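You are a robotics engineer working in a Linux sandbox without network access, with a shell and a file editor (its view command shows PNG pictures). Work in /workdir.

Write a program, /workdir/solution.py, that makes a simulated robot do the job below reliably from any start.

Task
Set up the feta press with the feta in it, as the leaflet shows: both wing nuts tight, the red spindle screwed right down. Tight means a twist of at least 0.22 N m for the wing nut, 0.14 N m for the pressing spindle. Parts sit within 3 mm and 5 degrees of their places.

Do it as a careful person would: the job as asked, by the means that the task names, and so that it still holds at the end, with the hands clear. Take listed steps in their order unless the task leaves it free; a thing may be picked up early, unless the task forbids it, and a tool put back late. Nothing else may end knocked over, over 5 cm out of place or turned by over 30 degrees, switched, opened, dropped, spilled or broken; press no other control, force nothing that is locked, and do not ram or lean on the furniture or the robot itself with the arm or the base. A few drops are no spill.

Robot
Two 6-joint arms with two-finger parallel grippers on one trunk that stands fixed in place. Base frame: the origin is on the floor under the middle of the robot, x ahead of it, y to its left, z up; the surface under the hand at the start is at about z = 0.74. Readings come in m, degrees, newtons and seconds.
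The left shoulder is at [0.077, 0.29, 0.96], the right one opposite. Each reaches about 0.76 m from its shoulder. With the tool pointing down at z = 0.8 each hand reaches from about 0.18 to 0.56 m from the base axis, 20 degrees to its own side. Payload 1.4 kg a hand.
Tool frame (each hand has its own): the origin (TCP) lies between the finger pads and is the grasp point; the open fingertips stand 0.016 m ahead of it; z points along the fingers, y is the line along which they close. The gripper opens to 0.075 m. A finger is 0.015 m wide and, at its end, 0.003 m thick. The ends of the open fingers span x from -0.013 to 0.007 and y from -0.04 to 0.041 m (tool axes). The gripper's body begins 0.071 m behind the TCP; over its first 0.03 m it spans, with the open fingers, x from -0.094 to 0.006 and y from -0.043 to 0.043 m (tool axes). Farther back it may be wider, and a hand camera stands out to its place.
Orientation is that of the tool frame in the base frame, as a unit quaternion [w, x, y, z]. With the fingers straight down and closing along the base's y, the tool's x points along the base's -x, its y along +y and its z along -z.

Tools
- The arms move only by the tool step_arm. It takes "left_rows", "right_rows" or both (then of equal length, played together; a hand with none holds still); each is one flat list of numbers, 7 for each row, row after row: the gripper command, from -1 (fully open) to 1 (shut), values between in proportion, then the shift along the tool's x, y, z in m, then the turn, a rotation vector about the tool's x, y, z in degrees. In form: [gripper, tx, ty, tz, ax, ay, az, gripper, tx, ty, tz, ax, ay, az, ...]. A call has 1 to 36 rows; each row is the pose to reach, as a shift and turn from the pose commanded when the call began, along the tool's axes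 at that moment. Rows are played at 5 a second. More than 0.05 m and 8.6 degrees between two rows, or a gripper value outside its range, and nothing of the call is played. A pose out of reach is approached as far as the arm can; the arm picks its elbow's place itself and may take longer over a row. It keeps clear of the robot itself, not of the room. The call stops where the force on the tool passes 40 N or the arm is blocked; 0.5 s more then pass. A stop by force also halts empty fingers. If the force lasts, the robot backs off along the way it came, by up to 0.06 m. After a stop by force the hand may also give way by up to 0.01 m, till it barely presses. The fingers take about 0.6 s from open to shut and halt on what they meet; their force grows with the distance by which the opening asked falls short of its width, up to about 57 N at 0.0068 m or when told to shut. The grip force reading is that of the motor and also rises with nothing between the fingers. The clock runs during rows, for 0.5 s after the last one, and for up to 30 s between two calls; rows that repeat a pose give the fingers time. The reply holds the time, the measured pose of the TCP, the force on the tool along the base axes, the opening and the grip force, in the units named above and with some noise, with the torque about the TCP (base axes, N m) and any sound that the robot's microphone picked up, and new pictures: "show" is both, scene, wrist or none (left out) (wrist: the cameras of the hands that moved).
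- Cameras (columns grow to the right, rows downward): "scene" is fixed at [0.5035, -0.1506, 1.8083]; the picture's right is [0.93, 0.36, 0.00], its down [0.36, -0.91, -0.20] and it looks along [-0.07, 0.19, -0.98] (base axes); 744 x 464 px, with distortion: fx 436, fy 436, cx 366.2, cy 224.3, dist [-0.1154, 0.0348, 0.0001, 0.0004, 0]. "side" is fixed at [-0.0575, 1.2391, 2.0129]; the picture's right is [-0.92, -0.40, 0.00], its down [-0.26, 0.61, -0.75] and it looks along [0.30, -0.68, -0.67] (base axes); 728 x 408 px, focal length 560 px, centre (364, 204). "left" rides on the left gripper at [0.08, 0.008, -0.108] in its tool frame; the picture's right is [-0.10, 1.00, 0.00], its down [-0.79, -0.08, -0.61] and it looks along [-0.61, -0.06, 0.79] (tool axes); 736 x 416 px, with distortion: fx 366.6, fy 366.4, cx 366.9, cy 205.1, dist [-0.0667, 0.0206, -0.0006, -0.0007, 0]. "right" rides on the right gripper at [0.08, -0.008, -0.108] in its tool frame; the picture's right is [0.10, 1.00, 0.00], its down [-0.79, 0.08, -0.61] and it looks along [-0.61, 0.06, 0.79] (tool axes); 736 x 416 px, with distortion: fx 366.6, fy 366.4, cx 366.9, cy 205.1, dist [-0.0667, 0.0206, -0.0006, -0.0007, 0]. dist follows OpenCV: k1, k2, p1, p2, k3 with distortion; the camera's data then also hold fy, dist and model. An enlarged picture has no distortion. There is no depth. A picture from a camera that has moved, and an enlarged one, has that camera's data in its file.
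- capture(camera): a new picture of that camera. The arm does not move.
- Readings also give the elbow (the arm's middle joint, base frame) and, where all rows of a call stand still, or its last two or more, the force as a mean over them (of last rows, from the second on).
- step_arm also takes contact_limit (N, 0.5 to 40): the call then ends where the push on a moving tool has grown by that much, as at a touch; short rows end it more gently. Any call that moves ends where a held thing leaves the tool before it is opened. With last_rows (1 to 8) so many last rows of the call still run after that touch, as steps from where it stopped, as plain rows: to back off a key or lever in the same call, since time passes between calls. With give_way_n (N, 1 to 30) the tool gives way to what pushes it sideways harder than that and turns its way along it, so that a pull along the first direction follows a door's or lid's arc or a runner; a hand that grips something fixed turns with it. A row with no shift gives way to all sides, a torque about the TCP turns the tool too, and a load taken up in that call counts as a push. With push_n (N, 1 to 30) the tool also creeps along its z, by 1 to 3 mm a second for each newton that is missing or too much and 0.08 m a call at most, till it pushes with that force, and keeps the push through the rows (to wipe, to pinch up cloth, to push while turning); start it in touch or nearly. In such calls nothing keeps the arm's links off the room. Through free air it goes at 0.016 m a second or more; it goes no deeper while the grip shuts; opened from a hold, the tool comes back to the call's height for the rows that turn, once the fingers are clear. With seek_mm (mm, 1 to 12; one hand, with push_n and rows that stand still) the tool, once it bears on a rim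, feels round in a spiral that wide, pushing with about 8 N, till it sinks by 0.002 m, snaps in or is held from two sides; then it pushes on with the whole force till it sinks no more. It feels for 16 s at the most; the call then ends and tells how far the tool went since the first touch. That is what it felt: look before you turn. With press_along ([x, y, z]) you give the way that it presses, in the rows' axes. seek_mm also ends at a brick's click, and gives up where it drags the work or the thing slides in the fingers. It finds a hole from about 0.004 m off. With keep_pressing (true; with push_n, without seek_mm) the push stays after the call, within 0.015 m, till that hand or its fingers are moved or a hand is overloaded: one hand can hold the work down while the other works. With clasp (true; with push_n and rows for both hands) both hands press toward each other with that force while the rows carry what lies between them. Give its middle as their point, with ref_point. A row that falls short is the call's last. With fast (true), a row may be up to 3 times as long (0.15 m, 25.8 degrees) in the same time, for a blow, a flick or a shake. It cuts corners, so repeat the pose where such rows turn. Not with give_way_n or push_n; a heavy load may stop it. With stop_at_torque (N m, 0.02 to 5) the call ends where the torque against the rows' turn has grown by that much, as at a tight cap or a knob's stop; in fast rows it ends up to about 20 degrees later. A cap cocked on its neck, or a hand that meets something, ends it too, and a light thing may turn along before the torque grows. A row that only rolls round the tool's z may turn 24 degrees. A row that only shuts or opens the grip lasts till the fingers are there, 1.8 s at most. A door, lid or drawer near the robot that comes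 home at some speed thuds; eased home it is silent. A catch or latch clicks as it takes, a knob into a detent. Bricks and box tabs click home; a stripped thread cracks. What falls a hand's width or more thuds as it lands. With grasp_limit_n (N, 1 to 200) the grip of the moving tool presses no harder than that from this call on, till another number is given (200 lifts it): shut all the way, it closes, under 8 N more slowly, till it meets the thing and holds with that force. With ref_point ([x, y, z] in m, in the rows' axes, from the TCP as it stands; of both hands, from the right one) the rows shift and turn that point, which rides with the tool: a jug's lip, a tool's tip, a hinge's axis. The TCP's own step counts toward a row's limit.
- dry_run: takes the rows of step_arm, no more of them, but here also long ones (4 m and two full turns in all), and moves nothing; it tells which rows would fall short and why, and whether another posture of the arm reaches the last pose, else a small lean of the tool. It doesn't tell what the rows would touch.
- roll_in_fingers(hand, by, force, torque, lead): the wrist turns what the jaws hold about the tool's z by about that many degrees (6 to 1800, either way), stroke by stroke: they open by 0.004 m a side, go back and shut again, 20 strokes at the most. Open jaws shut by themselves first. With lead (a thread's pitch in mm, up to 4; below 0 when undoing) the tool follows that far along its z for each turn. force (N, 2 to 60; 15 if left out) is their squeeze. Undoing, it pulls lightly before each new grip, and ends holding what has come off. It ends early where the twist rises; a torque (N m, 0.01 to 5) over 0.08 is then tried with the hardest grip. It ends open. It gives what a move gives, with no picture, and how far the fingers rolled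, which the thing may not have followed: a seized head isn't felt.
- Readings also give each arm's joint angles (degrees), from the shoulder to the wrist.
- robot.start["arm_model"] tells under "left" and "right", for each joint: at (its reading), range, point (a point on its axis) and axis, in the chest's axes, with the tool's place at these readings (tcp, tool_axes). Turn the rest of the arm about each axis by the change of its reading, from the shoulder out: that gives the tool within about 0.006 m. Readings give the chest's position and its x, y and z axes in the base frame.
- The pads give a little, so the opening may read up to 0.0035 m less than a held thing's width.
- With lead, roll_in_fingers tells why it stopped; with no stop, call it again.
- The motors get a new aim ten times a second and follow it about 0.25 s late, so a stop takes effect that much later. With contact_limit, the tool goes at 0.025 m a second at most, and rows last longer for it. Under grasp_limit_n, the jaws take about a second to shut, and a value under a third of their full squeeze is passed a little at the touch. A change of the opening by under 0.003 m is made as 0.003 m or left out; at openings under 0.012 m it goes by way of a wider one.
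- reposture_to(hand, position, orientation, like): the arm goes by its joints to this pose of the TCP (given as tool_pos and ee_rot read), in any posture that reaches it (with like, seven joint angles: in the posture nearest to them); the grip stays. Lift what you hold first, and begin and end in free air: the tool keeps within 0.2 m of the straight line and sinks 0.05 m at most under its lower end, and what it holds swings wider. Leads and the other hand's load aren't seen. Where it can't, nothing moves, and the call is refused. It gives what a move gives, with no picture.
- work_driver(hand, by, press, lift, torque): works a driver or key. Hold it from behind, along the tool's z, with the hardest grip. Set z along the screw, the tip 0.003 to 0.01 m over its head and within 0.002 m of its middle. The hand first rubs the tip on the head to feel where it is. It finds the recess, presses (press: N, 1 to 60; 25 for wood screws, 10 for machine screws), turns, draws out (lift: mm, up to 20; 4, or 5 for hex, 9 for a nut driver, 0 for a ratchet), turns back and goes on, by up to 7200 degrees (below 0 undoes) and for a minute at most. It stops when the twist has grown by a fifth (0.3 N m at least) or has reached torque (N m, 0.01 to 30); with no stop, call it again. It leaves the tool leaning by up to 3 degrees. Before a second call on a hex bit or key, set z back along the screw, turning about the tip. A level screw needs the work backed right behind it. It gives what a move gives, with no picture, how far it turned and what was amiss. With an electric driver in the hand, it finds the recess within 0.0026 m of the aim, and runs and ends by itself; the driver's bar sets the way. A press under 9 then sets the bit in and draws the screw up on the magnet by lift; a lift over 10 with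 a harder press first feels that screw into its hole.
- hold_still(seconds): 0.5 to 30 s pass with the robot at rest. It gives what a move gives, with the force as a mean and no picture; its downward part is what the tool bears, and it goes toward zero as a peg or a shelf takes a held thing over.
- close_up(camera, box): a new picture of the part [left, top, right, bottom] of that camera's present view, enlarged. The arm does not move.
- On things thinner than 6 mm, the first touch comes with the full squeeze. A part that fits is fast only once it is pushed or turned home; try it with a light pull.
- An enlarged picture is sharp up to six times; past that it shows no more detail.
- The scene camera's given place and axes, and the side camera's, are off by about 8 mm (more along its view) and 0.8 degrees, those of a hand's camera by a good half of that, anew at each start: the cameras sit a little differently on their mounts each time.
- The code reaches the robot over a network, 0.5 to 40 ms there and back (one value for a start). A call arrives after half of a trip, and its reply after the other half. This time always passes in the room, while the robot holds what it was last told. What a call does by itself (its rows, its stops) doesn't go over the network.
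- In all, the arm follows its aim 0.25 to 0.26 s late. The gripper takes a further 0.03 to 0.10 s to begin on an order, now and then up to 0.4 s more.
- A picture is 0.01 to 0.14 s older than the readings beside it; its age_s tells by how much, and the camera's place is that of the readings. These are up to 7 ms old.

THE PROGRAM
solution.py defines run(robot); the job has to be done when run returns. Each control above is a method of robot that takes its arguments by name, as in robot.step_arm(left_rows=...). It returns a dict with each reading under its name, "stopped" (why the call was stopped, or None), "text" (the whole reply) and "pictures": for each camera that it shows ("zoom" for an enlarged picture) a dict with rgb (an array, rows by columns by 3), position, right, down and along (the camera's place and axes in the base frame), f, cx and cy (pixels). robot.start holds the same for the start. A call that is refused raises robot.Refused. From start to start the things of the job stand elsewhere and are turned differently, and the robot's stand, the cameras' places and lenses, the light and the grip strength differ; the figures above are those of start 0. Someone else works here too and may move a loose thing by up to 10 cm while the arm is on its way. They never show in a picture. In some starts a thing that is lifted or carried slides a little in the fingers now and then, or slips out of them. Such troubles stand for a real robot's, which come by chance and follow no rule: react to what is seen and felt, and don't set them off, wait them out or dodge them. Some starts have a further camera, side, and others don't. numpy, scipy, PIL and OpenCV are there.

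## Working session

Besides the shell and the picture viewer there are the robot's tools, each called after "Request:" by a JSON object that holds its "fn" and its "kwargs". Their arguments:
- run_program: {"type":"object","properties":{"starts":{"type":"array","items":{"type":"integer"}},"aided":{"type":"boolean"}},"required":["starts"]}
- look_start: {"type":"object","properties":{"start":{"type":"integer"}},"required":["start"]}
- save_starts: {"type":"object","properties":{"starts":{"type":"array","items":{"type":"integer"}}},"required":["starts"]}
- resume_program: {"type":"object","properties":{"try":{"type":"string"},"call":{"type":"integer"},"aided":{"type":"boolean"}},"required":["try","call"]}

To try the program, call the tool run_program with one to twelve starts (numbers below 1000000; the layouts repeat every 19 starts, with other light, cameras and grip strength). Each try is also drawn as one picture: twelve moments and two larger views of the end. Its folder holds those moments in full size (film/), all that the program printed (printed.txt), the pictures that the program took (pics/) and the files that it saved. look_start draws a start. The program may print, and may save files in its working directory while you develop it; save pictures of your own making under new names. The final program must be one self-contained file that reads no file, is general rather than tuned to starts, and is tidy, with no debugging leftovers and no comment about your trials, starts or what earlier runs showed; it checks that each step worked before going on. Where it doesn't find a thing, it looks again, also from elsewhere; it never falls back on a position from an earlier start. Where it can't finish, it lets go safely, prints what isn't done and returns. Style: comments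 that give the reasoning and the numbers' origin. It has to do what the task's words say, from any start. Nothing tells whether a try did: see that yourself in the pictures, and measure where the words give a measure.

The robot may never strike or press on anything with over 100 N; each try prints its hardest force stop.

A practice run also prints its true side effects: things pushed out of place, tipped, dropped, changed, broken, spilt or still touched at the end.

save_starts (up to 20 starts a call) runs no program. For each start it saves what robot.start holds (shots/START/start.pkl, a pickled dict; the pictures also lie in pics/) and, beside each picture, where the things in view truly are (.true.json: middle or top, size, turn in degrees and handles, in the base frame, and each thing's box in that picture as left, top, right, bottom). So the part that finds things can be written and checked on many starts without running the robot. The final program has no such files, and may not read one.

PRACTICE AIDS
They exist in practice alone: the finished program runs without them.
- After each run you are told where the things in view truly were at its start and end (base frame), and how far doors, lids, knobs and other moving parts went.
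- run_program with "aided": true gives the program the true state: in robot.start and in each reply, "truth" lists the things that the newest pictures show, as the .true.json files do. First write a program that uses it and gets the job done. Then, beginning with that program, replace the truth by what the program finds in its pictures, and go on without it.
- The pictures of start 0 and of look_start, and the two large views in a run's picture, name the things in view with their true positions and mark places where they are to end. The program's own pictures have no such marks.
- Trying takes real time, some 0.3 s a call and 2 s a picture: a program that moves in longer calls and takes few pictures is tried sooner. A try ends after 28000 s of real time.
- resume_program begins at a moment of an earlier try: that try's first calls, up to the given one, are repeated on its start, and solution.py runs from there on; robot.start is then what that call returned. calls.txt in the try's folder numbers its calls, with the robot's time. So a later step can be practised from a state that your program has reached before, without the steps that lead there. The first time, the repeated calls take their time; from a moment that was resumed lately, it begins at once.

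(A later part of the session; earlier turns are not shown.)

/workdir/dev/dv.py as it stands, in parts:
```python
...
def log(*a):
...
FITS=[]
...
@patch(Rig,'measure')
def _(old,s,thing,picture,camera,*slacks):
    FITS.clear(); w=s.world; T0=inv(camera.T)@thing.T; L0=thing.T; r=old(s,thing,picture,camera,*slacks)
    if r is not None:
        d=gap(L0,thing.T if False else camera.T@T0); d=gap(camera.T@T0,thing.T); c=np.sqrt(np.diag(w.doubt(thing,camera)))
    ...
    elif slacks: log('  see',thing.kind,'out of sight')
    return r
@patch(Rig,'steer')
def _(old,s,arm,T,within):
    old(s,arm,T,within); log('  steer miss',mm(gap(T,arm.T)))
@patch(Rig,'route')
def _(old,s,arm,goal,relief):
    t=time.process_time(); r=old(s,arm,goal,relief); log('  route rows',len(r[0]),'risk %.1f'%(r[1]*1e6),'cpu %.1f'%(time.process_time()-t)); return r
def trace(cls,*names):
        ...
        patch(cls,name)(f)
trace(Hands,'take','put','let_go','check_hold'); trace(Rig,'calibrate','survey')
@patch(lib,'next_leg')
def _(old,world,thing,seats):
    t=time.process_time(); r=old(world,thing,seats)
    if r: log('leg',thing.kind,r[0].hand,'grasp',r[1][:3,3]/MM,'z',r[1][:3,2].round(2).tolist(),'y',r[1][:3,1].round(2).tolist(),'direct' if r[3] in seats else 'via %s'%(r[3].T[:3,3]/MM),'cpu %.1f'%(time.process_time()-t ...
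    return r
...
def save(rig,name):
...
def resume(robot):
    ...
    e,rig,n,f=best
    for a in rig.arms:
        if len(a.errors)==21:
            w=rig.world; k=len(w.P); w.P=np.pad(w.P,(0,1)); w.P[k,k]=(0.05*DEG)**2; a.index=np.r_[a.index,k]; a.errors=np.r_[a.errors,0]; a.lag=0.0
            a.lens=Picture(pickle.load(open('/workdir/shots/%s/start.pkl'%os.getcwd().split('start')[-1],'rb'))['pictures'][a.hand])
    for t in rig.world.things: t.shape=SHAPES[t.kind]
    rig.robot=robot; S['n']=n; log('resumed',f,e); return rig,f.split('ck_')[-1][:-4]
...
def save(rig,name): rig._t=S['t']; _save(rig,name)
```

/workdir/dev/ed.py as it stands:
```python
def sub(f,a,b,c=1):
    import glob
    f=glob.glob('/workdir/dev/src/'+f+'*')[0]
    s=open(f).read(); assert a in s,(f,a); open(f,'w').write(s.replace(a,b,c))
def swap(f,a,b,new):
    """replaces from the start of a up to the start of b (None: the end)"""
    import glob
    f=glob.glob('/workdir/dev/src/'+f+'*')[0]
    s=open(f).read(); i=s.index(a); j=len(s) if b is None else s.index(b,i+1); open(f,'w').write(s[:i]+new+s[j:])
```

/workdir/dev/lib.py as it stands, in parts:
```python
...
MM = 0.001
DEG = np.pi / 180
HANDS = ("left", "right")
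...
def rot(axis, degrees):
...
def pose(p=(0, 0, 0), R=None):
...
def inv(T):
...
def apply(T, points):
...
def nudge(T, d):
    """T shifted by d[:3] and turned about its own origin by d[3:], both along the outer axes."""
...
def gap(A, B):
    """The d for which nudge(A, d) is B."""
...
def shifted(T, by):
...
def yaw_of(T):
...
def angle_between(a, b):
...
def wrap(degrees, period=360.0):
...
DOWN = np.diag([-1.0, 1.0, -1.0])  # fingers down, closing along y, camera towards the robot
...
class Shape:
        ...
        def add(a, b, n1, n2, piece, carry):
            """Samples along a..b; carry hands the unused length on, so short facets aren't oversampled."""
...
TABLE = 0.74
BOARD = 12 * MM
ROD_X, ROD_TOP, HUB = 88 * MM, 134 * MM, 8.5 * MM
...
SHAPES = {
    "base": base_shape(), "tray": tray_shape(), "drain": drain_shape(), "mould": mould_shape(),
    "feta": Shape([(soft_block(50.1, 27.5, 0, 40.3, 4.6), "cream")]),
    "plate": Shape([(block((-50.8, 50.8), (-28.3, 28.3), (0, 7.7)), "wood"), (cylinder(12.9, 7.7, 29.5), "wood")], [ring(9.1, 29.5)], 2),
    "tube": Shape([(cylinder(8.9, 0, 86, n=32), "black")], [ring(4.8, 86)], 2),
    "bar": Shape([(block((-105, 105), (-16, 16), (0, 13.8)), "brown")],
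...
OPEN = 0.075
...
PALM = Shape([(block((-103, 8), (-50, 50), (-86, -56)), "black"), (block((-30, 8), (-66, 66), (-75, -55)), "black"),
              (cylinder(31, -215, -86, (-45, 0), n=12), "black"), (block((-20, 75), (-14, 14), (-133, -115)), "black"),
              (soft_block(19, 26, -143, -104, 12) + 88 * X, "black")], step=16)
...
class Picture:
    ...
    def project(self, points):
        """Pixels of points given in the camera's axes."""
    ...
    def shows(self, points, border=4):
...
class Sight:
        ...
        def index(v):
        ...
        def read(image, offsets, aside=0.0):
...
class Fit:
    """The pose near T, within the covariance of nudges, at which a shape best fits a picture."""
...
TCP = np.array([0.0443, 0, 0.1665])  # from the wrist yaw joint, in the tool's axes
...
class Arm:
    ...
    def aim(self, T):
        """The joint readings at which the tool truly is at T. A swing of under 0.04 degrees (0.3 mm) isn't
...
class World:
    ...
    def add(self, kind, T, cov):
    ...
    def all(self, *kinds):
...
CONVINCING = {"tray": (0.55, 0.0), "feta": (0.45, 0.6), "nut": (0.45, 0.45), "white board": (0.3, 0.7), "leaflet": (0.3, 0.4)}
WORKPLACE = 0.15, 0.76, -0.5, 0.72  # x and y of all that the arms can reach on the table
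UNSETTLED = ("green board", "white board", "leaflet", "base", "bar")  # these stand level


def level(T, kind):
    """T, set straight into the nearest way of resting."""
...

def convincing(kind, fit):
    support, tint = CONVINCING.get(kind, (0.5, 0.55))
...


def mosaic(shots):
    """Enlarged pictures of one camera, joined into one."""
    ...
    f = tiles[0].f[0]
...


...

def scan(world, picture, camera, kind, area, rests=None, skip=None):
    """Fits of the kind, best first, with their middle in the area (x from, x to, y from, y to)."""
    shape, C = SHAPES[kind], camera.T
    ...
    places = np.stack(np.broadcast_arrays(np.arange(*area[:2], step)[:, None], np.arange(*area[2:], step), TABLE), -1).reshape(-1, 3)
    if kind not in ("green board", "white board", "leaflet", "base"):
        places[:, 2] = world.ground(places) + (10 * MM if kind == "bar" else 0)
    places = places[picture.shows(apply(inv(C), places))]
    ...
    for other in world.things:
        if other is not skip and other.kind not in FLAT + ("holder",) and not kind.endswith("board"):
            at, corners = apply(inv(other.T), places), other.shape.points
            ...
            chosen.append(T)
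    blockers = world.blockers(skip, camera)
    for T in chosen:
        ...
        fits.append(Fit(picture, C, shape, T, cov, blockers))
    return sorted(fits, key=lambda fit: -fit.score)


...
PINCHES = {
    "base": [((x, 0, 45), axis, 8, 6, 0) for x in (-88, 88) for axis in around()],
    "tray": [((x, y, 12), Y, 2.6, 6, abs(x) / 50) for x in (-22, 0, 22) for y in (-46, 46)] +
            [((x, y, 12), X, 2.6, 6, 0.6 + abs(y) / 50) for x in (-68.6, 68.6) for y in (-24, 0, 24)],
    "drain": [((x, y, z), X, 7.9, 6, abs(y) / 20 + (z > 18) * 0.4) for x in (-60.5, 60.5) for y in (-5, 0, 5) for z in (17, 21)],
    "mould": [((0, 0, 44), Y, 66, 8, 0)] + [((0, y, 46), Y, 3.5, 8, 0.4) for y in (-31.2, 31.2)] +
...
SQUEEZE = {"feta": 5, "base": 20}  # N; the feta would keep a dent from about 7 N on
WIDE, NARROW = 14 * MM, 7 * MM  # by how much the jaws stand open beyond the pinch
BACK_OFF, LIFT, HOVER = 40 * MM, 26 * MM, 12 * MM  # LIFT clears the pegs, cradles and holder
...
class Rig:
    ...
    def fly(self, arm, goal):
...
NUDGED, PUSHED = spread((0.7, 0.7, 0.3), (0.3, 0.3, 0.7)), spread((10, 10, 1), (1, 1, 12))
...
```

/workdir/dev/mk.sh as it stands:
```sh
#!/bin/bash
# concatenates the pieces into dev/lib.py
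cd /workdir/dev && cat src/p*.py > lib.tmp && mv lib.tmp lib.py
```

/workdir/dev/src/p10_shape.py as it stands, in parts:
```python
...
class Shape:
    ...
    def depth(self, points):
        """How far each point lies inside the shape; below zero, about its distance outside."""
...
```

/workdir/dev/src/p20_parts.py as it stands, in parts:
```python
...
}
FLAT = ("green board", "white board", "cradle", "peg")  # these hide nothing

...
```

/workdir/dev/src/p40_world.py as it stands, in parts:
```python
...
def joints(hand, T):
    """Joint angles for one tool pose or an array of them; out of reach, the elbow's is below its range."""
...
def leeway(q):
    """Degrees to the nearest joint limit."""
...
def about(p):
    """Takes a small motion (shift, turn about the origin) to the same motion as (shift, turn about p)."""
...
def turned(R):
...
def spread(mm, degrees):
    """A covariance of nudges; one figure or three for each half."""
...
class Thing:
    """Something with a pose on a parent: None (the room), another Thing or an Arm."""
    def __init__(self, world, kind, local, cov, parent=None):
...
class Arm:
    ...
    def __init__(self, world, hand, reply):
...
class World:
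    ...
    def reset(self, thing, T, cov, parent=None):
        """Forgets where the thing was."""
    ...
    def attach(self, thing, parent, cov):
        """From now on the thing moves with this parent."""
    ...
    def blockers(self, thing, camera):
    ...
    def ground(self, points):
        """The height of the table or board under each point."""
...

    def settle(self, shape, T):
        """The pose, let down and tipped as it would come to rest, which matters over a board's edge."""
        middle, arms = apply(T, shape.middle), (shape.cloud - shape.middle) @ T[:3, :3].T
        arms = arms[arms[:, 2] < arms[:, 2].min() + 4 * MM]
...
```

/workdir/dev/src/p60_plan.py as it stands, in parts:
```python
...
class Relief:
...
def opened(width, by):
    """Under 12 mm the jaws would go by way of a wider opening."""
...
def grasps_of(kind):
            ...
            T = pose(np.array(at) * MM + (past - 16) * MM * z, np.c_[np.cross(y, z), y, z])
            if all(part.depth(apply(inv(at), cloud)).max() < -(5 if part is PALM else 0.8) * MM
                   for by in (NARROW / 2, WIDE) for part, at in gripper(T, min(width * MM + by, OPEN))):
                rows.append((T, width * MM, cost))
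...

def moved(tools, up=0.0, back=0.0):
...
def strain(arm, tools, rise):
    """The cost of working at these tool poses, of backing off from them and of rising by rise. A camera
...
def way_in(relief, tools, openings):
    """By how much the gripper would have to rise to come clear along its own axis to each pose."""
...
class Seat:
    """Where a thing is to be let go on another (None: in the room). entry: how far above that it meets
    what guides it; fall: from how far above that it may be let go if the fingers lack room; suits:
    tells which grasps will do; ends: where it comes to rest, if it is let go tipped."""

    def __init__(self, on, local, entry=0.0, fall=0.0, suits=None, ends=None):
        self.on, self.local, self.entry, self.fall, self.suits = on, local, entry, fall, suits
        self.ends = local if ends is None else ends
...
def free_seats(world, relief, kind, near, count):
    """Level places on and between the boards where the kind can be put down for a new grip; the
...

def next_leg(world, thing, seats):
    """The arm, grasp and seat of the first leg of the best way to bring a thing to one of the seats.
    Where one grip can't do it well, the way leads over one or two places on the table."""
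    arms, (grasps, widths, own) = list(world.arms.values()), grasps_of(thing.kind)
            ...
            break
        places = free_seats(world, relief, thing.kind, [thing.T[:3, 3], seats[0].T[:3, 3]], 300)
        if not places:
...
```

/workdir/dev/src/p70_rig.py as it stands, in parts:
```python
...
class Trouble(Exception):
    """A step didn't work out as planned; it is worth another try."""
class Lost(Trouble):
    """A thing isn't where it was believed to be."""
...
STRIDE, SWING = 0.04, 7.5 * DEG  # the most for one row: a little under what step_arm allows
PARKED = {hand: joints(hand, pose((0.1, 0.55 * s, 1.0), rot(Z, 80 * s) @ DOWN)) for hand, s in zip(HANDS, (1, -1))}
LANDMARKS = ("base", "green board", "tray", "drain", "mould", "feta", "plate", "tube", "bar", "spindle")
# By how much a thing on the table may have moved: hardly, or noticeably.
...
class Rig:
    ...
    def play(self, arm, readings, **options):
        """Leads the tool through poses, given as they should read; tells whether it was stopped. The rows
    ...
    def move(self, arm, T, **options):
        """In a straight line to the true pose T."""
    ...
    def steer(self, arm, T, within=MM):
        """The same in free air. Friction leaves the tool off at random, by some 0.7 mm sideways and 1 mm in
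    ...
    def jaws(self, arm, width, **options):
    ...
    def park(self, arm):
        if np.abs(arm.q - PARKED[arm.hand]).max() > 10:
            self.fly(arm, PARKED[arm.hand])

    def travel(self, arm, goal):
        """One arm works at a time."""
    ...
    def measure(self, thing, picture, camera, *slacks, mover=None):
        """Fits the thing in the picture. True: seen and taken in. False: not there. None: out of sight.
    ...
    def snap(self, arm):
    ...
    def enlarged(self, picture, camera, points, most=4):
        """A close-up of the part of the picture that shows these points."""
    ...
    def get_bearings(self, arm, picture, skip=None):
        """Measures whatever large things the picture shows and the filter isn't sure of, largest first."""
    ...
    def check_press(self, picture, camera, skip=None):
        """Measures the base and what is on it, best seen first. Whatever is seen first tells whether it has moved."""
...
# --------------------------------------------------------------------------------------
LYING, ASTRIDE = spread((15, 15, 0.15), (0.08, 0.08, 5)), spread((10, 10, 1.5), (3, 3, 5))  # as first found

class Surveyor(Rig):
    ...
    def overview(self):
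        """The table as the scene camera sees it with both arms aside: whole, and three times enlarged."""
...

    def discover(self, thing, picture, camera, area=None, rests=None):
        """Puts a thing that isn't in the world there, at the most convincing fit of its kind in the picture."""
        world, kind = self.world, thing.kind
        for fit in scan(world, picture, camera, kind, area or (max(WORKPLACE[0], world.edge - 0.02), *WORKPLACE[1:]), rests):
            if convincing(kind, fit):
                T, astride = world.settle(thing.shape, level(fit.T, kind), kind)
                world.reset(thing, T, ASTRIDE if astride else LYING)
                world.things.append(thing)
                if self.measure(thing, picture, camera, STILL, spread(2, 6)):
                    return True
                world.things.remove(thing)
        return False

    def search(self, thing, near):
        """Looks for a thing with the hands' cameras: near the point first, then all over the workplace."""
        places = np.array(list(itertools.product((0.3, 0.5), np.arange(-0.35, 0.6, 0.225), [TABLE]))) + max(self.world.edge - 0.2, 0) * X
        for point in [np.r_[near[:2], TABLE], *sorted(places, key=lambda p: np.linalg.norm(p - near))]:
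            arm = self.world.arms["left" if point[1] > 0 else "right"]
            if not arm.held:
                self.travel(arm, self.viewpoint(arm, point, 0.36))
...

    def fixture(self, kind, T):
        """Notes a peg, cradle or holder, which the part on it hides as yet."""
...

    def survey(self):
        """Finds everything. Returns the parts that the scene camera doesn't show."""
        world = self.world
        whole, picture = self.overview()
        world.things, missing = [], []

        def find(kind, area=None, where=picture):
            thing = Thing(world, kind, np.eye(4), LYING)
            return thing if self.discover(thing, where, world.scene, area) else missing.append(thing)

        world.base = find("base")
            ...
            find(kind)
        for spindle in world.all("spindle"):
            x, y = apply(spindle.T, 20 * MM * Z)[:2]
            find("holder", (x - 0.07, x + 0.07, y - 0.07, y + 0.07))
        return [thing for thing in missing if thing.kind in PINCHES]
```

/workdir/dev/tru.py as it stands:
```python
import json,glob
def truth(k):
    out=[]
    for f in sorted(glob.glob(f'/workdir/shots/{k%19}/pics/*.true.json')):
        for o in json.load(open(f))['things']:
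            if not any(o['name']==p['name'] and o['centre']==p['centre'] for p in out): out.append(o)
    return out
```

```bash
cd /workdir/dev; cat > /tmp/e1.py <<'EOF'
from ed import *
sub('p40','''    def settle(self, shape, T):
        """The pose, let down and tipped as it would come to rest, which matters over a board's edge."""
        middle, arms''','''    def settle(self, kind, T):
        """The pose, let down and tipped as it would come to rest, and whether that is in doubt: over a
        board's edge, or for the bar, which its cradles hold 10 mm above the board."""
        shape = SHAPES[kind]
        if kind in ON_TABLE + ("bar",):
            return shifted(T, (TABLE + (BOARD + 10 * MM) * (kind == "bar") - T[2, 3]) * Z), kind == "bar"
        middle, arms''')
sub('p20','''FLAT = (''','''ON_TABLE = ("green board", "white board", "leaflet", "base")
FLAT = (''')
sub('p50','''UNSETTLED = ("green board", "white board", "leaflet", "base", "bar")  # these stand level
''','')
swap('p50','def convincing','def mosaic','''def convincing(kind, fit, extra=0.0):
    support, tint = CONVINCING.get(kind, (0.5, 0.55))
    return fit.support >= support + extra and fit.tint >= tint


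''')
sub('p50','''def scan(world, picture, camera, kind, area, rests=None, skip=None):
    """Fits of the kind, best first, with their middle in the area (x from, x to, y from, y to)."""''','''def scan(world, picture, camera, kind, area, rests=None, height=None):
    """Fits of the kind, best first, with their middle in the area (x from, x to, y from, y to). They rest
    on the table or a board, or at the given height."""''')
sub('p50','''    if kind not in ("green board", "white board", "leaflet", "base"):
        places[:, 2] = world.ground(places) + (10 * MM if kind == "bar" else 0)''','''    if kind not in ON_TABLE:
        places[:, 2] = height or world.ground(places) + (10 * MM if kind == "bar" else 0)''')
sub('p50','if other is not skip and other.kind not in','if other.kind not in')
swap('p50','    blockers = world.blockers(skip, camera)','    return sorted','''    blockers = world.blockers(None, camera)
    for T in chosen:
        T, doubtful = (T, False) if height else world.settle(kind, T)
        cov = spread((step / MM, step / MM, 1), (1, 1, step / shape.radius / DEG)) + doubtful * spread(2, (4, 4, 1))
        fits.append(Fit(picture, C, shape, T, cov, blockers))
''')
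sub('p70','ASTRIDE = spread((15, 15, 0.15), (0.08, 0.08, 5)), spread((10, 10, 1.5), (3, 3, 5))','ASTRIDE = spread((15, 15, 0.15), (0.08, 0.08, 5)), spread((10, 10, 3), (3, 3, 5))')
sub('p70','''PARKED = {hand: joints(hand, pose((0.1, 0.55 * s, 1.0), rot(Z, 80 * s) @ DOWN)) for hand, s in zip(HANDS, (1, -1))}
''','''# Out of the scene camera's way; with a load, still over the table.
PARKED = {hand: joints(hand, pose((0.1, 0.55 * s, 1.0), rot(Z, 80 * s) @ DOWN)) for hand, s in zip(HANDS, (1, -1))}
ASIDE = {hand: joints(hand, pose((0.4, 0.5 * s, 0.95), rot(Z, 30 * s) @ DOWN)) for hand, s in zip(HANDS, (1, -1))}
''')
sub('p70','''        if np.abs(arm.q - PARKED[arm.hand]).max() > 10:
            self.fly(arm, PARKED[arm.hand])''','''        goal = (ASIDE if arm.held else PARKED)[arm.hand]
        if np.abs(arm.q - goal).max() > 10:
            self.fly(arm, goal)''')
swap('p70','    def discover','    def search','''    def discover(self, thing, picture, camera, area=None, rests=None):
        """Puts a thing, with whatever rides on it, at the most convincing fit of its kind in the picture."""
        world, kind, before = self.world, thing.kind, (thing.T, list(self.world.things))
        group = [thing] + [t for t in world.things if t.parent is thing]
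        world.things = others = [t for t in world.things if t not in group]
        for fit in scan(world, picture, camera, kind, area or (max(WORKPLACE[0], world.edge - 0.02), *WORKPLACE[1:]), rests):
            if convincing(kind, fit) or group[1:]:
                T, doubtful = world.settle(kind, level(fit.T, kind))
                if group[1:] and T[:3, 0] @ before[0][:3, 0] < 0:  # the base looks the same from both ends
                    T = T @ pose(R=rot(Z, 180))
                world.reset(thing, T, ASTRIDE if doubtful else LYING)
                world.things = others + group
                if self.measure(thing, picture, camera, STILL, spread(2, 6)):
                    return True
        world.reset(thing, before[0], LYING)
        world.things = before[1]
        return False

''')
swap('p70','    def fixture','    def survey','''    def find_again(self, thing):
        """Finds a lost thing. What has moved it may have moved others as well."""
        world, near = self.world, thing.T[:3, 3]
        _, picture = self.overview()
        if thing is not world.base and thing in world.things:
            world.things.remove(thing)
        for other in world.all(*PINCHES):
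            if other.parent is None and other is not thing and self.measure(other, picture, world.scene, STILL, PUSHED) is False:
                self.discover(other, picture, world.scene)
        if not (self.discover(thing, picture, world.scene) or self.search(thing, near)):
            raise Lost(thing, "isn't to be found")

    def fixture(self, kind, T):
        """Notes a peg, cradle or holder, which the part on it hides as yet."""
        self.world.add(kind, T, spread(0.5, 0.5))

''')
sub('p70','''        """Finds everything. Returns the parts that the scene camera doesn't show."""''','''        """Finds everything that the scene camera shows. Returns all parts, found or not."""''')
sub('p70','world.things, missing = [], []','world.things, sought = [], []')
sub('p70','''            thing = Thing(world, kind, np.eye(4), LYING)
            return thing if self.discover(thing, where, world.scene, area) else missing.append(thing)
''','''            sought.append(Thing(world, kind, pose((0.4, 0, TABLE)), LYING))
            return sought[-1] if self.discover(sought[-1], where, world.scene, area) else None
''')
sub('p70','return [thing for thing in missing if thing.kind in PINCHES]','return [thing for thing in sought if thing.kind in PINCHES]')
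sub('p60','def next_leg(world, thing, seats):','def next_leg(world, thing, seats, known=()):')
sub('p60','''the way leads over one or two places on the table."""''','''the way leads over one or two places on the table, new or known."""''')
sub('p60','''seats[0].T[:3, 3]], 300)''','''seats[0].T[:3, 3]], 300) + list(known)''')
sub('p60','''def __init__(self, on, local, entry=0.0, fall=0.0, suits=None, ends=None):
        self.on, self.local, self.entry, self.fall, self.suits = on, local, entry, fall, suits''','''def __init__(self, on, local, entry=0.0, fall=0.0, within=np.inf, suits=None, ends=None):
        self.on, self.local, self.entry, self.fall, self.within, self.suits = on, local, entry, fall, within, suits''')
sub('p60','''if the fingers lack room; suits:
    tells which grasps will do; ends: where it comes to rest, if it is let go tipped."""''','''if the fingers lack room; within:
    how far off to the side it may end; suits: adds costs for the grasps that won't do; ends: where it
    comes to rest, if it is let go tipped."""''')
sub('p60','''.max() < -(5 if part is PALM else 0.8) * MM
                   for by in (NARROW / 2, WIDE) for part, at in gripper''','''.max() < -(5 if part is PALM else 0.8) * MM
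                   for by in (NARROW / 2, WIDE) for part, where in gripper''')
sub('p60','part.depth(apply(inv(at), cloud))','part.depth(apply(inv(where), cloud))')
EOF
python3 /tmp/e1.py
cat > src/p80_handle.py <<'EOF'


# --------------------------------------------------------------------------------------
# Taking and putting
# --------------------------------------------------------------------------------------
def in_fingers(arm, thing, mm, degrees):
    """A covariance of nudges of a thing, given about the TCP and along the tool's axes."""
    A = about(thing.T[:3, 3] - arm.T[:3, 3]) @ turned(arm.T[:3, :3])
    return A @ spread(mm, degrees) @ A.T


def misfit(thing, seat):
    """How far a thing lies from its seat: sideways, upward, and in degrees."""
    d = gap(seat.T, thing.T)
    turn = angle_between(seat.T[:3, 2], thing.T[:3, 2]) if thing.kind == "tube" else np.linalg.norm(d[3:]) / DEG
    return np.linalg.norm(d[:2]), d[2], turn


class Hands(Surveyor):
    def look_at(self, arm, thing, *slacks, picture=None):
        """Measures the thing with the arm's camera, enlarged if it is small in the picture."""
        picture = picture or self.snap(arm)
        self.get_bearings(arm, picture, thing)
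        seen = self.measure(thing, picture, arm.camera, *slacks)
        points = apply(thing.T, thing.shape.points)
        if seen is not None and (np.ptp(picture.project(apply(inv(arm.camera.T), points)), axis=0) < 0.45 * picture.size).all():
            seen = self.measure(thing, self.enlarged(picture, arm.camera, points), arm.camera, *([] if seen else slacks))
        return seen

    def approach(self, arm, thing, grasp, width):
        """Brings the open fingers round the thing, looking again as they get near."""
        def tool(back):
            return moved(thing.T @ grasp, back=back)

        def room(by):
            return way_in(Relief(self.world, [thing]), tool(0)[None], opened(width, by))[0]

        def look():
            picture = self.snap(arm)
            if thing.parent is self.world.base:
                self.check_press(picture, arm.camera, thing)
            if not self.look_at(arm, thing, NUDGED, PUSHED + spread(0, 4), picture=picture):
                raise Lost(thing)
            if room(NARROW) > 3 * MM or leeway(arm.aim(tool(0))) < -2:
                raise Trouble(f"the {thing.kind} lies otherwise than planned")

        arm.grip = -1.0
        self.travel(arm, arm.aim(moved(tool(BACK_OFF), up=35 * MM)))
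        look()
        arm.grip = 1 - 2 * float(opened(width, NARROW if room(WIDE) > 0 else WIDE)) / OPEN
        self.steer(arm, tool(25 * MM), 1.5 * MM)
        look()
        self.steer(arm, tool(20 * MM))
        if self.move(arm, tool(0), contact_limit=5) and np.linalg.norm(gap(arm.T, tool(0))[:3]) > 2.5 * MM:
            self.move(arm, tool(BACK_OFF))
            raise Trouble(f"the fingers met something on their way to the {thing.kind}")
        self.steer(arm, tool(0))

    def grip(self, arm, thing, width):
        """The pads give, so the opening may read 3.5 mm less than the width."""
        self.jaws(arm, 0, grasp_limit_n=SQUEEZE.get(thing.kind, 30))
        if not max(width - 5 * MM, 0.4 * MM) < arm.width < width + 3 * MM:
            self.let_go(arm, width)
            raise Trouble(f"the fingers missed the {thing.kind}")

    def take(self, arm, thing, grasp, width):
        self.approach(arm, thing, grasp, width)
        self.grip(arm, thing, width)
        # The pads have centred the thing and set it square between them.
        off = gap(np.eye(4), inv(arm.T) @ thing.T @ grasp) * [1, 0, 1, 0, 1, 0]
        self.world.reset(thing, arm.T @ nudge(np.eye(4), off) @ inv(grasp), in_fingers(arm, thing, (0.8, 0.5, 0.8), (1, 1.5, 1)), arm)
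        arm.held, arm.pinch = thing, arm.width
        self.move(arm, moved(arm.T, up=LIFT))
        self.check_hold(arm)

    def check_hold(self, arm, picture=None):
        """Measures how the load sits in the fingers, where it may have slid or turned."""
        thing = arm.held
        firm, slid = in_fingers(arm, thing, 0.3, 0.4), in_fingers(arm, thing, (4, 1, 4), (8 if thing.kind == "nut" else 3, 12, 3))
        if not self.look_at(arm, thing, firm, slid, picture=picture):
            raise Lost(thing, "isn't in the fingers as it was")

    def let_go(self, arm, width):
        """Opens the jaws no wider than needed, and backs off."""
        arm.held = None
        self.jaws(arm, float(opened(width, NARROW)))
        self.move(arm, moved(arm.T, back=BACK_OFF))

    def lower(self, arm, by, limit):
        """Straight down by so much, or to a touch; tells whether it touched."""
        return self.move(arm, moved(arm.T, up=-by), contact_limit=limit)

    def hover(self, arm, seat):
        """Carries the load to just above where it enters its seat. Till the press has been seen, the load stays above its rods."""
        thing = arm.held

        def tool(up):
            return moved(seat.T @ inv(thing.local), up=up)

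        clear = max(seat.entry + 35 * MM, TABLE + ROD_TOP + HOVER - seat.T[2, 3]) if seat.on else 35 * MM
        self.travel(arm, arm.aim(tool(clear)))
        self.check_aim(arm, seat)
        if leeway(arm.aim(tool(0))) < -2:
            raise Trouble(f"the place of the {thing.kind} is out of reach")
        self.steer(arm, tool(seat.entry + HOVER))
        self.check_aim(arm, seat)

    def check_aim(self, arm, seat):
        picture = self.snap(arm)
        if seat.on:
            self.check_press(picture, arm.camera)
        self.check_hold(arm, picture)

    def insert(self, arm, seat):
        """Lowers the load into its seat, or as near as the fingers can follow it."""
        thing = arm.held
        soft = thing.kind == "feta"

        def tool(up):
            return moved(seat.T @ inv(thing.local), up=up)

        def short():
            return misfit(thing, seat)[1] - fall

        fall = np.clip(way_in(Relief(self.world), tool(0)[None], opened(arm.pinch, NARROW))[0], 0, seat.fall)
        beyond = 0 if fall else 1.5 * MM
        for _ in range(5):
            self.steer(arm, tool(seat.entry + 3 * MM), (0.5 if seat.on else 2) * MM)
            self.lower(arm, short() + beyond, 3 if soft else 4)
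            if not soft and short() > 2.5 * MM and abs(short() + fall - seat.entry) < 4 * MM:  # on the rim: feel for the way in
                self.play(arm, [arm.read] * 2, push_n=4, seek_mm=4, press_along=[float(v) for v in -arm.read[2, :3]])
            if not soft and short() > 2.5 * MM:
                self.lower(arm, short() + beyond, 8)
            if short() < 2.5 * MM:
                break
            self.move(arm, moved(arm.T, up=seat.entry + HOVER - misfit(thing, seat)[1]))
            self.check_aim(arm, seat)
        else:
            raise Trouble(f"the {thing.kind} doesn't go down into its place")
        # Its guides leave it some play; the plays of the parts on each other would add up to too much.
        for _ in range(3 if seat.on is self.world.base and thing.kind in ("tray", "drain") else 0):
            self.check_aim(arm, seat)
            if misfit(thing, seat)[0] < 0.6 * seat.within:
                break
            self.move(arm, moved(arm.T, up=3 * MM))
            self.steer(arm, tool(fall + 2 * MM), 0.5 * MM)
            self.lower(arm, short() + beyond, 4)

    def release(self, arm, seat):
        """Lets go, and looks where the load has come to rest."""
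        world, thing = self.world, arm.held
        ends = shifted(seat.ends if seat.on is None else seat.T, gap(seat.T, thing.T)[:3] * [1, 1, 0] * (seat.on is None))
        if seat.on:
            world.reset(thing, ends, spread((1, 1, 0.5), (0.4, 0.4, 1)), world.base)
        else:
            world.attach(thing, None, spread((1.5, 1.5, 1), (1, 1, 3)))
            thing.local = ends
        self.let_go(arm, arm.pinch)
        picture = self.snap(arm)
        if seat.on:
            self.check_press(picture, arm.camera, thing)
        if self.look_at(arm, thing, STILL, spread(6, 6), picture=picture) is False:
            raise Lost(thing, "isn't where it was put")

    def fetch(self, thing, seats):
        """Brings a thing above one of the seats, with new grips on the way if need be. Returns the arm and that seat."""
        known = []
        for _ in range(10):
            leg = next_leg(self.world, thing, seats, known)
            if leg is None:
                raise Trouble(f"there is no way to bring the {thing.kind} to its place")
            arm, grasp, width, seat = leg
            known = [] if seat in seats or arm.held else [seat]
            if not arm.held:
                self.take(arm, thing, grasp, width)
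                continue
            self.hover(arm, seat)
            if seat in seats:
                return arm, seat
            self.insert(arm, seat)
            self.release(arm, seat)
        raise Trouble(f"no grip on the {thing.kind} would do")

    def shed(self, arm):
        """Sets down whatever is in the fingers on a free place, feeling for the table."""
        thing = arm.held
        if arm.width > max(0.3 * arm.pinch, MM):
            arm.pinch = 0.0
            seats = free_seats(self.world, Relief(self.world), thing.kind, [arm.T[:3, 3]], 100)
            costs = [strain(arm, (seat.T @ inv(thing.local))[None], 60 * MM)[0] for seat in seats]
            if np.isfinite(costs).any():
                self.travel(arm, arm.aim(moved(seats[np.argmin(costs)].T @ inv(thing.local), up=60 * MM)))
            self.lower(arm, arm.T[2, 3] - TABLE, 4)
        self.world.attach(thing, None, STILL)
        self.let_go(arm, OPEN)
EOF
python3 - <<'EOF'
import re
s=open('/workdir/dev/dv.py').read()
s=s.replace('''def _(old,s,thing,picture,camera,*slacks):
    FITS.clear(); w=s.world; T0=inv(camera.T)@thing.T; L0=thing.T; r=old(s,thing,picture,camera,*slacks)''','''def _(old,s,thing,picture,camera,*slacks,**kw):
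    FITS.clear(); w=s.world; T0=inv(camera.T)@thing.T; L0=thing.T; r=old(s,thing,picture,camera,*slacks,**kw)''')
s=s.replace('''def _(old,s,arm,T,within):
    old(s,arm,T,within);''','''def _(old,s,arm,T,within=MM):
    old(s,arm,T,within);''')
s=s.replace('''def _(old,s,arm,goal,relief):
    t=time.process_time(); r=old(s,arm,goal,relief); log('  route rows',len(r[0]),'risk %.1f'%(r[1]*1e6),'cpu %.1f'%(time.process_time()-t)); return r''','''def _(old,s,arm,goal):
    t=time.process_time(); r=old(s,arm,goal); log('  route rows',len(r),'cpu %.1f'%(time.process_time()-t)); return r''')
s=s.replace("trace(Hands,'take','put','let_go','check_hold'); trace(Rig,'calibrate','survey')","trace(Hands,'take','hover','insert','release','shed'); trace(Surveyor,'calibrate','survey','find_again','search')")
s=s.replace('''def _(old,world,thing,seats):
    t=time.process_time(); r=old(world,thing,seats)''','''def _(old,world,thing,seats,known=()):
    t=time.process_time(); r=old(world,thing,seats,known)''')
i=s.index("    for a in rig.arms:\n        if len(a.errors)==21"); j=s.index("    for t in rig.world.things: t.shape")
s=s[:i]+s[j:]
s=s.replace("for t in rig.world.things: t.shape=SHAPES[t.kind]","for t in rig.world.members:\n        if getattr(t,'kind',None) in SHAPES: t.shape=SHAPES[t.kind]")
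open('/workdir/dev/dv.py','w').write(s)
EOF
./mk.sh; python3 -c "import dv"; cd ..; ls runs; sed -n 1,60p runs/009_start8/solution.py 2>/dev/null | head -50; ls runs/009_start8
```

```text
001_start0
003_start0
004_start0
004_start4
005_start0
006_start0
007_start0
007_start12
007_start14
007_start17
007_start18
007_start2
007_start5
007_start7
008_start15
008_start17
008_start2
008_start8
009_start8
010_start15
010_start8
011_start15
012_start2
013_start2
014_start8
015_start8
016_start8
017_start8
018_start0
018_start12
018_start18
018_start8
import sys; sys.path.insert(0,'/workdir/dev')
from dv import *
def run(robot):
    R,name=resume(robot); w=R.world
    try:
        one=lambda k:w.all(k)[0]; base=one('base')
        for t,x in zip(w.all('tube'),(-88,88)):
            R.bring(t,[Seat(base,pose(np.array([x,0,25])*MM,rot(Z,a)),109*MM,10*MM) for a in range(0,360,30)])
        save(R,'tubes')
        R.bring(one('bar'),[Seat(base,pose(111*MM*Z,rot(Z,a)),23*MM,3*MM) for a in (0,180)]); save(R,'bar')
    except Exception as e:
        log(traceback.format_exc()); print(repr(e))
calls.txt
ck_tubes.pkl
film
film.png
log.txt
moves.pkl
ov
pics
printed.txt
solution.pyTraceback (most recent call last):
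  File "/tmp/e1.py", line 1, in <module>
    from ed import *
ModuleNotFoundError: No module named 'ed'
Traceback (most recent call last):
  File "<string>", line 1, in <module>
    import dv
  File "/workdir/dev/dv.py", line 72, in <module>
    trace(Hands,'take','hover','insert','release','shed'); trace(Surveyor,'calibrate','survey','find_again','search')
                                                           ~~~~~^^^^^^^^^^^^^^^^^^^^^^^^^^^^^^^^^^^^^^^^^^^^^^^^^^^^^
  File "/workdir/dev/dv.py", line 71, in trace
    patch(cls,name)(f)
    ~~~~~~~~~~~~~~~^^^
  File "/workdir/dev/dv.py", line 22, in deco
    old=getattr(cls,name)
AttributeError: type object 'Surveyor' has no attribute 'find_again'
```

View /workdir/start0/pics/000_side.png

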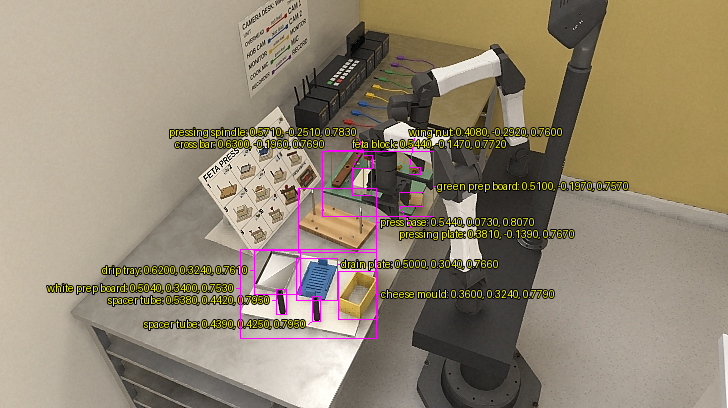

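```bash
cd /workdir/dev; sed -i 's/pose((0.4, 0.5 \* s, 0.95)/pose((0.4, 0.42 * s, 0.95)/' /tmp/e1.py; PYTHONPATH=. python3 /tmp/e1.py && ./mk.sh && python3 -c "import dv"; cat > t_fix.py <<'EOF'
from tru import *
import numpy as np
for k in (0,3,8,12):
    print(k,[(o['name'][:9],np.round(np.array(o['centre'])*1e3).astype(int).tolist()) for o in truth(k) if o['name'][:5] in('cross','green','press','white') ])
print(truth(0)[0])
EOF
python3 t_fix.py; grep -n "holder\|cradle\|peg" src_ctx2/p70* | head -20
```

```text
0 [('press bas', [544, 73, 807]), ('pressing ', [381, -139, 767]), ('cross bar', [630, -196, 769]), ('pressing ', [571, -251, 783]), ('green pre', [510, -197, 757]), ('white pre', [504, 340, 753])]
3 [('press bas', [449, 161, 807]), ('pressing ', [298, -89, 767]), ('cross bar', [565, -126, 769]), ('pressing ', [492, -204, 783]), ('green pre', [445, -139, 757]), ('white pre', [467, 469, 753])]
8 [('press bas', [385, 229, 807]), ('pressing ', [329, 44, 767]), ('cross bar', [551, -53, 769]), ('pressing ', [482, -148, 773]), ('white pre', [397, 513, 753]), ('green pre', [431, -49, 757])]
12 [('press bas', [466, 125, 807]), ('pressing ', [360, -83, 765]), ('cross bar', [601, -206, 769]), ('pressing ', [507, -248, 773]), ('green pre', [481, -214, 757]), ('white pre', [457, 335, 753])]
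{'name': 'press base', 'centre': [0.544, 0.073, 0.807], 'size': [0.22, 0.125, 0.134], 'yaw': 174.0, 'tilt': 0, 'foot_top_z': [0.74, 0.874], 'box': [280, 183, 384, 372]}
```

```bash
cd /workdir/dev; cat > /tmp/e2.py <<'EOF'
from ed import *
swap('p70','''        for spindle in world.all("spindle"):''','''        return [thing for thing in sought''','''        for part in world.all("tube", "bar"):
            self.fixture("peg" if part.kind == "tube" else "cradle", part.T)
        for spindle in world.all("spindle"):
            x, y = apply(spindle.T, 20 * MM * Z)[:2]
            if not find("holder", (x - 0.07, x + 0.07, y - 0.07, y + 0.07)) and spindle.T[2, 2] > 0.9:
                self.fixture("holder", pose((x, y, TABLE + BOARD)))
''')
EOF
PYTHONPATH=. python3 /tmp/e2.py
cat > src/p90_job.py <<'EOF'


# --------------------------------------------------------------------------------------
# The job
# --------------------------------------------------------------------------------------
# In the leaflet's order. For each kind, in mm: what guides it, its height on that, how far above that
# its guides begin, from how high it may be let go, and how far off the base's middle it may end.
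STACK = {"tray": ("base", 25, 5.7, 2, 2.3), "drain": ("base", 28, 14.6, 5, 1.5), "mould": ("drain", 6, 21.5, 2, 2.6),
         "feta": ("mould", 0, 55, 32, 4), "plate": ("mould", 40.3, 14.7, 2, 3), "tube": ("base", 25, 109, 10, 3), "bar": ("base", 111, 23, 3, 3)}


class Job(Hands):
    def seats_for(self, thing, side=0):
        """side: which rod, for a tube."""
        guide, *sizes = STACK[thing.kind]
        height, entry, fall, within = np.array(sizes) * MM
        return [Seat(self.world.all(guide)[0], pose((side * ROD_X, 0, height), rot(Z, yaw)), entry, fall, within)
                for yaw in range(0, 360, 30 if side else 180)]

    def recover(self, trouble):
        if isinstance(trouble, Lost):
            for arm in self.arms:
                if arm.held is trouble.thing:
                    self.shed(arm)
            self.find_again(trouble.thing)

    def persist(self, step, *arguments, tries=6):
        """Runs a step till it works, putting right between the tries what can be put right."""
        trouble = None
        for _ in range(tries):
            try:
                if trouble:
                    self.recover(trouble)
                return step(*arguments)
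            except Trouble as error:
                trouble = error
        raise trouble

    def stack(self, thing, side=0):
        if thing not in self.world.things:
            self.find_again(thing)
        arm, seat = self.fetch(thing, self.seats_for(thing, side))
        self.insert(arm, seat)
        self.release(arm, seat)
        aside, above, turn = misfit(thing, seat)
        if aside > seat.within or above > 2.5 * MM or turn > 4:
            raise Trouble(f"the {thing.kind} sits {aside / MM:.1f} mm aside, {above / MM:.1f} mm high and {turn:.1f} degrees askew")
EOF
./mk.sh; cat >> dv.py <<'EOF'
trace(Job,'stack','recover')
def report(R):
    w=R.world; b=w.base
    return ' '.join('%s%s'%(t.kind[:3],np.r_[t.local[:3,3]/MM,wrap(yaw_of(t.local),180)].round(1).tolist()) for t in w.things if t.parent is b)
EOF
cd ..; cat > solution.py <<'EOF'
import sys; sys.path.insert(0,'/workdir/dev')
from dv import *
def run(robot):
    R=Job(robot); w=R.world
    try:
        R.parts=parts=R.survey(); log([t.kind for t in parts if t not in w.things])
        for a in R.arms: R.persist(R.calibrate,a)
        save(R,'calibrated')
        of=lambda k:[t for t in parts if t.kind==k]
        for k in STACK:
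            for t,side in zip(of(k),(-1,1) if k=='tube' else (0,)): R.persist(R.stack,t,side)
            save(R,k)
        print(report(R))
    except Exception as e:
        log(traceback.format_exc()); print(repr(e))
EOF
```

```text
(no output)
```

Request:
{"fn": "run_program", "kwargs": {"starts": [8,15], "aided": true}}

```text
start 8: the program ran to its end; ended at 236 s after 208 calls; force stops 0; side effects: fp feta is still touched; picture: runs/019_start8/film.png
truly, at the start (base frame, m): press base middle [0.385, 0.229, 0.807], turned -154.0 degrees; drip tray middle [0.508, 0.477, 0.761], turned -90.0 degrees; drain plate middle [0.386, 0.478, 0.766], turned -90.0 degrees; cheese mould middle [0.27, 0.422, 0.779], turned -105.0 degrees; feta block middle [0.45, 0.04, 0.772], turned 146.0 degrees; pressing plate middle [0.329, 0.044, 0.767], turned 105.0 degrees; cross bar middle [0.551, -0.053, 0.769], turned -92.0 degrees; spacer tube middle [0.347, 0.608, 0.795], turned -90.0 degrees; spacer tube middle [0.447, 0.608, 0.795], turned -90.0 degrees; wing nut middle [0.371, -0.045, 0.76], turned 23.0 degrees; wing nut middle [0.334, -0.145, 0.76], turned -159.0 degrees; pressing spindle middle [0.482, -0.148, 0.773], turned 96.0 degrees; red lead middle [0.556, -0.31, 0.743]; blue lead middle [0.556, -0.46, 0.743]; white prep board middle [0.397, 0.513, 0.753], turned -90.0 degrees; green prep board middle [0.431, -0.049, 0.757], turned -92.0 degrees
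truly, at the end (base frame, m): press base middle [0.385, 0.229, 0.807], turned -154.0 degrees; drip tray middle [0.385, 0.229, 0.773], turned -153.0 degrees; drain plate middle [0.384, 0.229, 0.782], turned 26.0 degrees; cheese mould middle [0.384, 0.229, 0.801], turned -154.0 degrees; feta block middle [0.377, 0.225, 0.909], turned -155.0 degrees; pressing plate middle [0.329, 0.044, 0.767], turned 105.0 degrees; cross bar middle [0.551, -0.053, 0.769], turned -92.0 degrees; spacer tube middle [0.347, 0.608, 0.795], turned -90.0 degrees; spacer tube middle [0.447, 0.608, 0.795], turned -90.0 degrees; wing nut middle [0.373, -0.044, 0.76], turned 23.0 degrees; wing nut middle [0.336, -0.144, 0.76], turned -159.0 degrees; pressing spindle middle [0.482, -0.148, 0.773], turned 96.0 degrees; green prep board middle [0.431, -0.049, 0.757], turned -92.0 degrees; white prep board middle [0.397, 0.513, 0.753], turned -90.0 degrees; feta press leaflet middle [0.726, 0.214, 0.873], turned -93.0 degrees
Lost("the base isn't where it was")

start 15: the program ran to its end; ended at 47 s after 21 calls; force stops 0; side effects: none; picture: runs/019_start15/film.png
truly, at the start (base frame, m): press base middle [0.392, 0.158, 0.807], turned 164.0 degrees; drip tray middle [0.562, 0.464, 0.761], turned -87.0 degrees; drain plate middle [0.437, 0.381, 0.766], turned -101.0 degrees; cheese mould middle [0.3, 0.508, 0.779], turned -78.0 degrees; feta block middle [0.443, -0.06, 0.772], turned -90.0 degrees; pressing plate middle [0.305, -0.006, 0.767], turned -149.0 degrees; cross bar middle [0.528, -0.11, 0.769], turned -90.0 degrees; spacer tube middle [0.361, 0.53, 0.795], turned -85.0 degrees; spacer tube middle [0.461, 0.539, 0.795], turned -85.0 degrees; wing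 nut middle [0.368, -0.179, 0.763], turned -90.0 degrees; wing nut middle [0.277, -0.147, 0.76], turned -134.0 degrees; pressing spindle middle [0.448, -0.18, 0.783], turned -90.0 degrees; green prep board middle [0.408, -0.109, 0.757], turned -90.0 degrees; white prep board middle [0.419, 0.44, 0.753], turned -85.0 degrees; feta press leaflet middle [0.734, 0.228, 0.873], turned -88.0 degrees
truly, at the end (base frame, m): press base middle [0.392, 0.158, 0.807], turned 164.0 degrees; drip tray middle [0.562, 0.464, 0.761], turned -87.0 degrees; drain plate middle [0.437, 0.381, 0.766], turned -101.0 degrees; cheese mould middle [0.3, 0.508, 0.779], turned -78.0 degrees; feta block middle [0.443, -0.06, 0.772], turned -90.0 degrees; pressing plate middle [0.305, -0.006, 0.767], turned -149.0 degrees; cross bar middle [0.528, -0.11, 0.769], turned -90.0 degrees; spacer tube middle [0.361, 0.53, 0.795], turned -85.0 degrees; spacer tube middle [0.461, 0.539, 0.795], turned -85.0 degrees; wing nut middle [0.368, -0.179, 0.763], turned -90.0 degrees; wing nut middle [0.277, -0.147, 0.76], turned -134.0 degrees; pressing spindle middle [0.448, -0.18, 0.783], turned -90.0 degrees; green prep board middle [0.408, -0.109, 0.757], turned -90.0 degrees; white prep board middle [0.419, 0.44, 0.753], turned -85.0 degrees
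Trouble('there is no way to bring the tray to its place')
```

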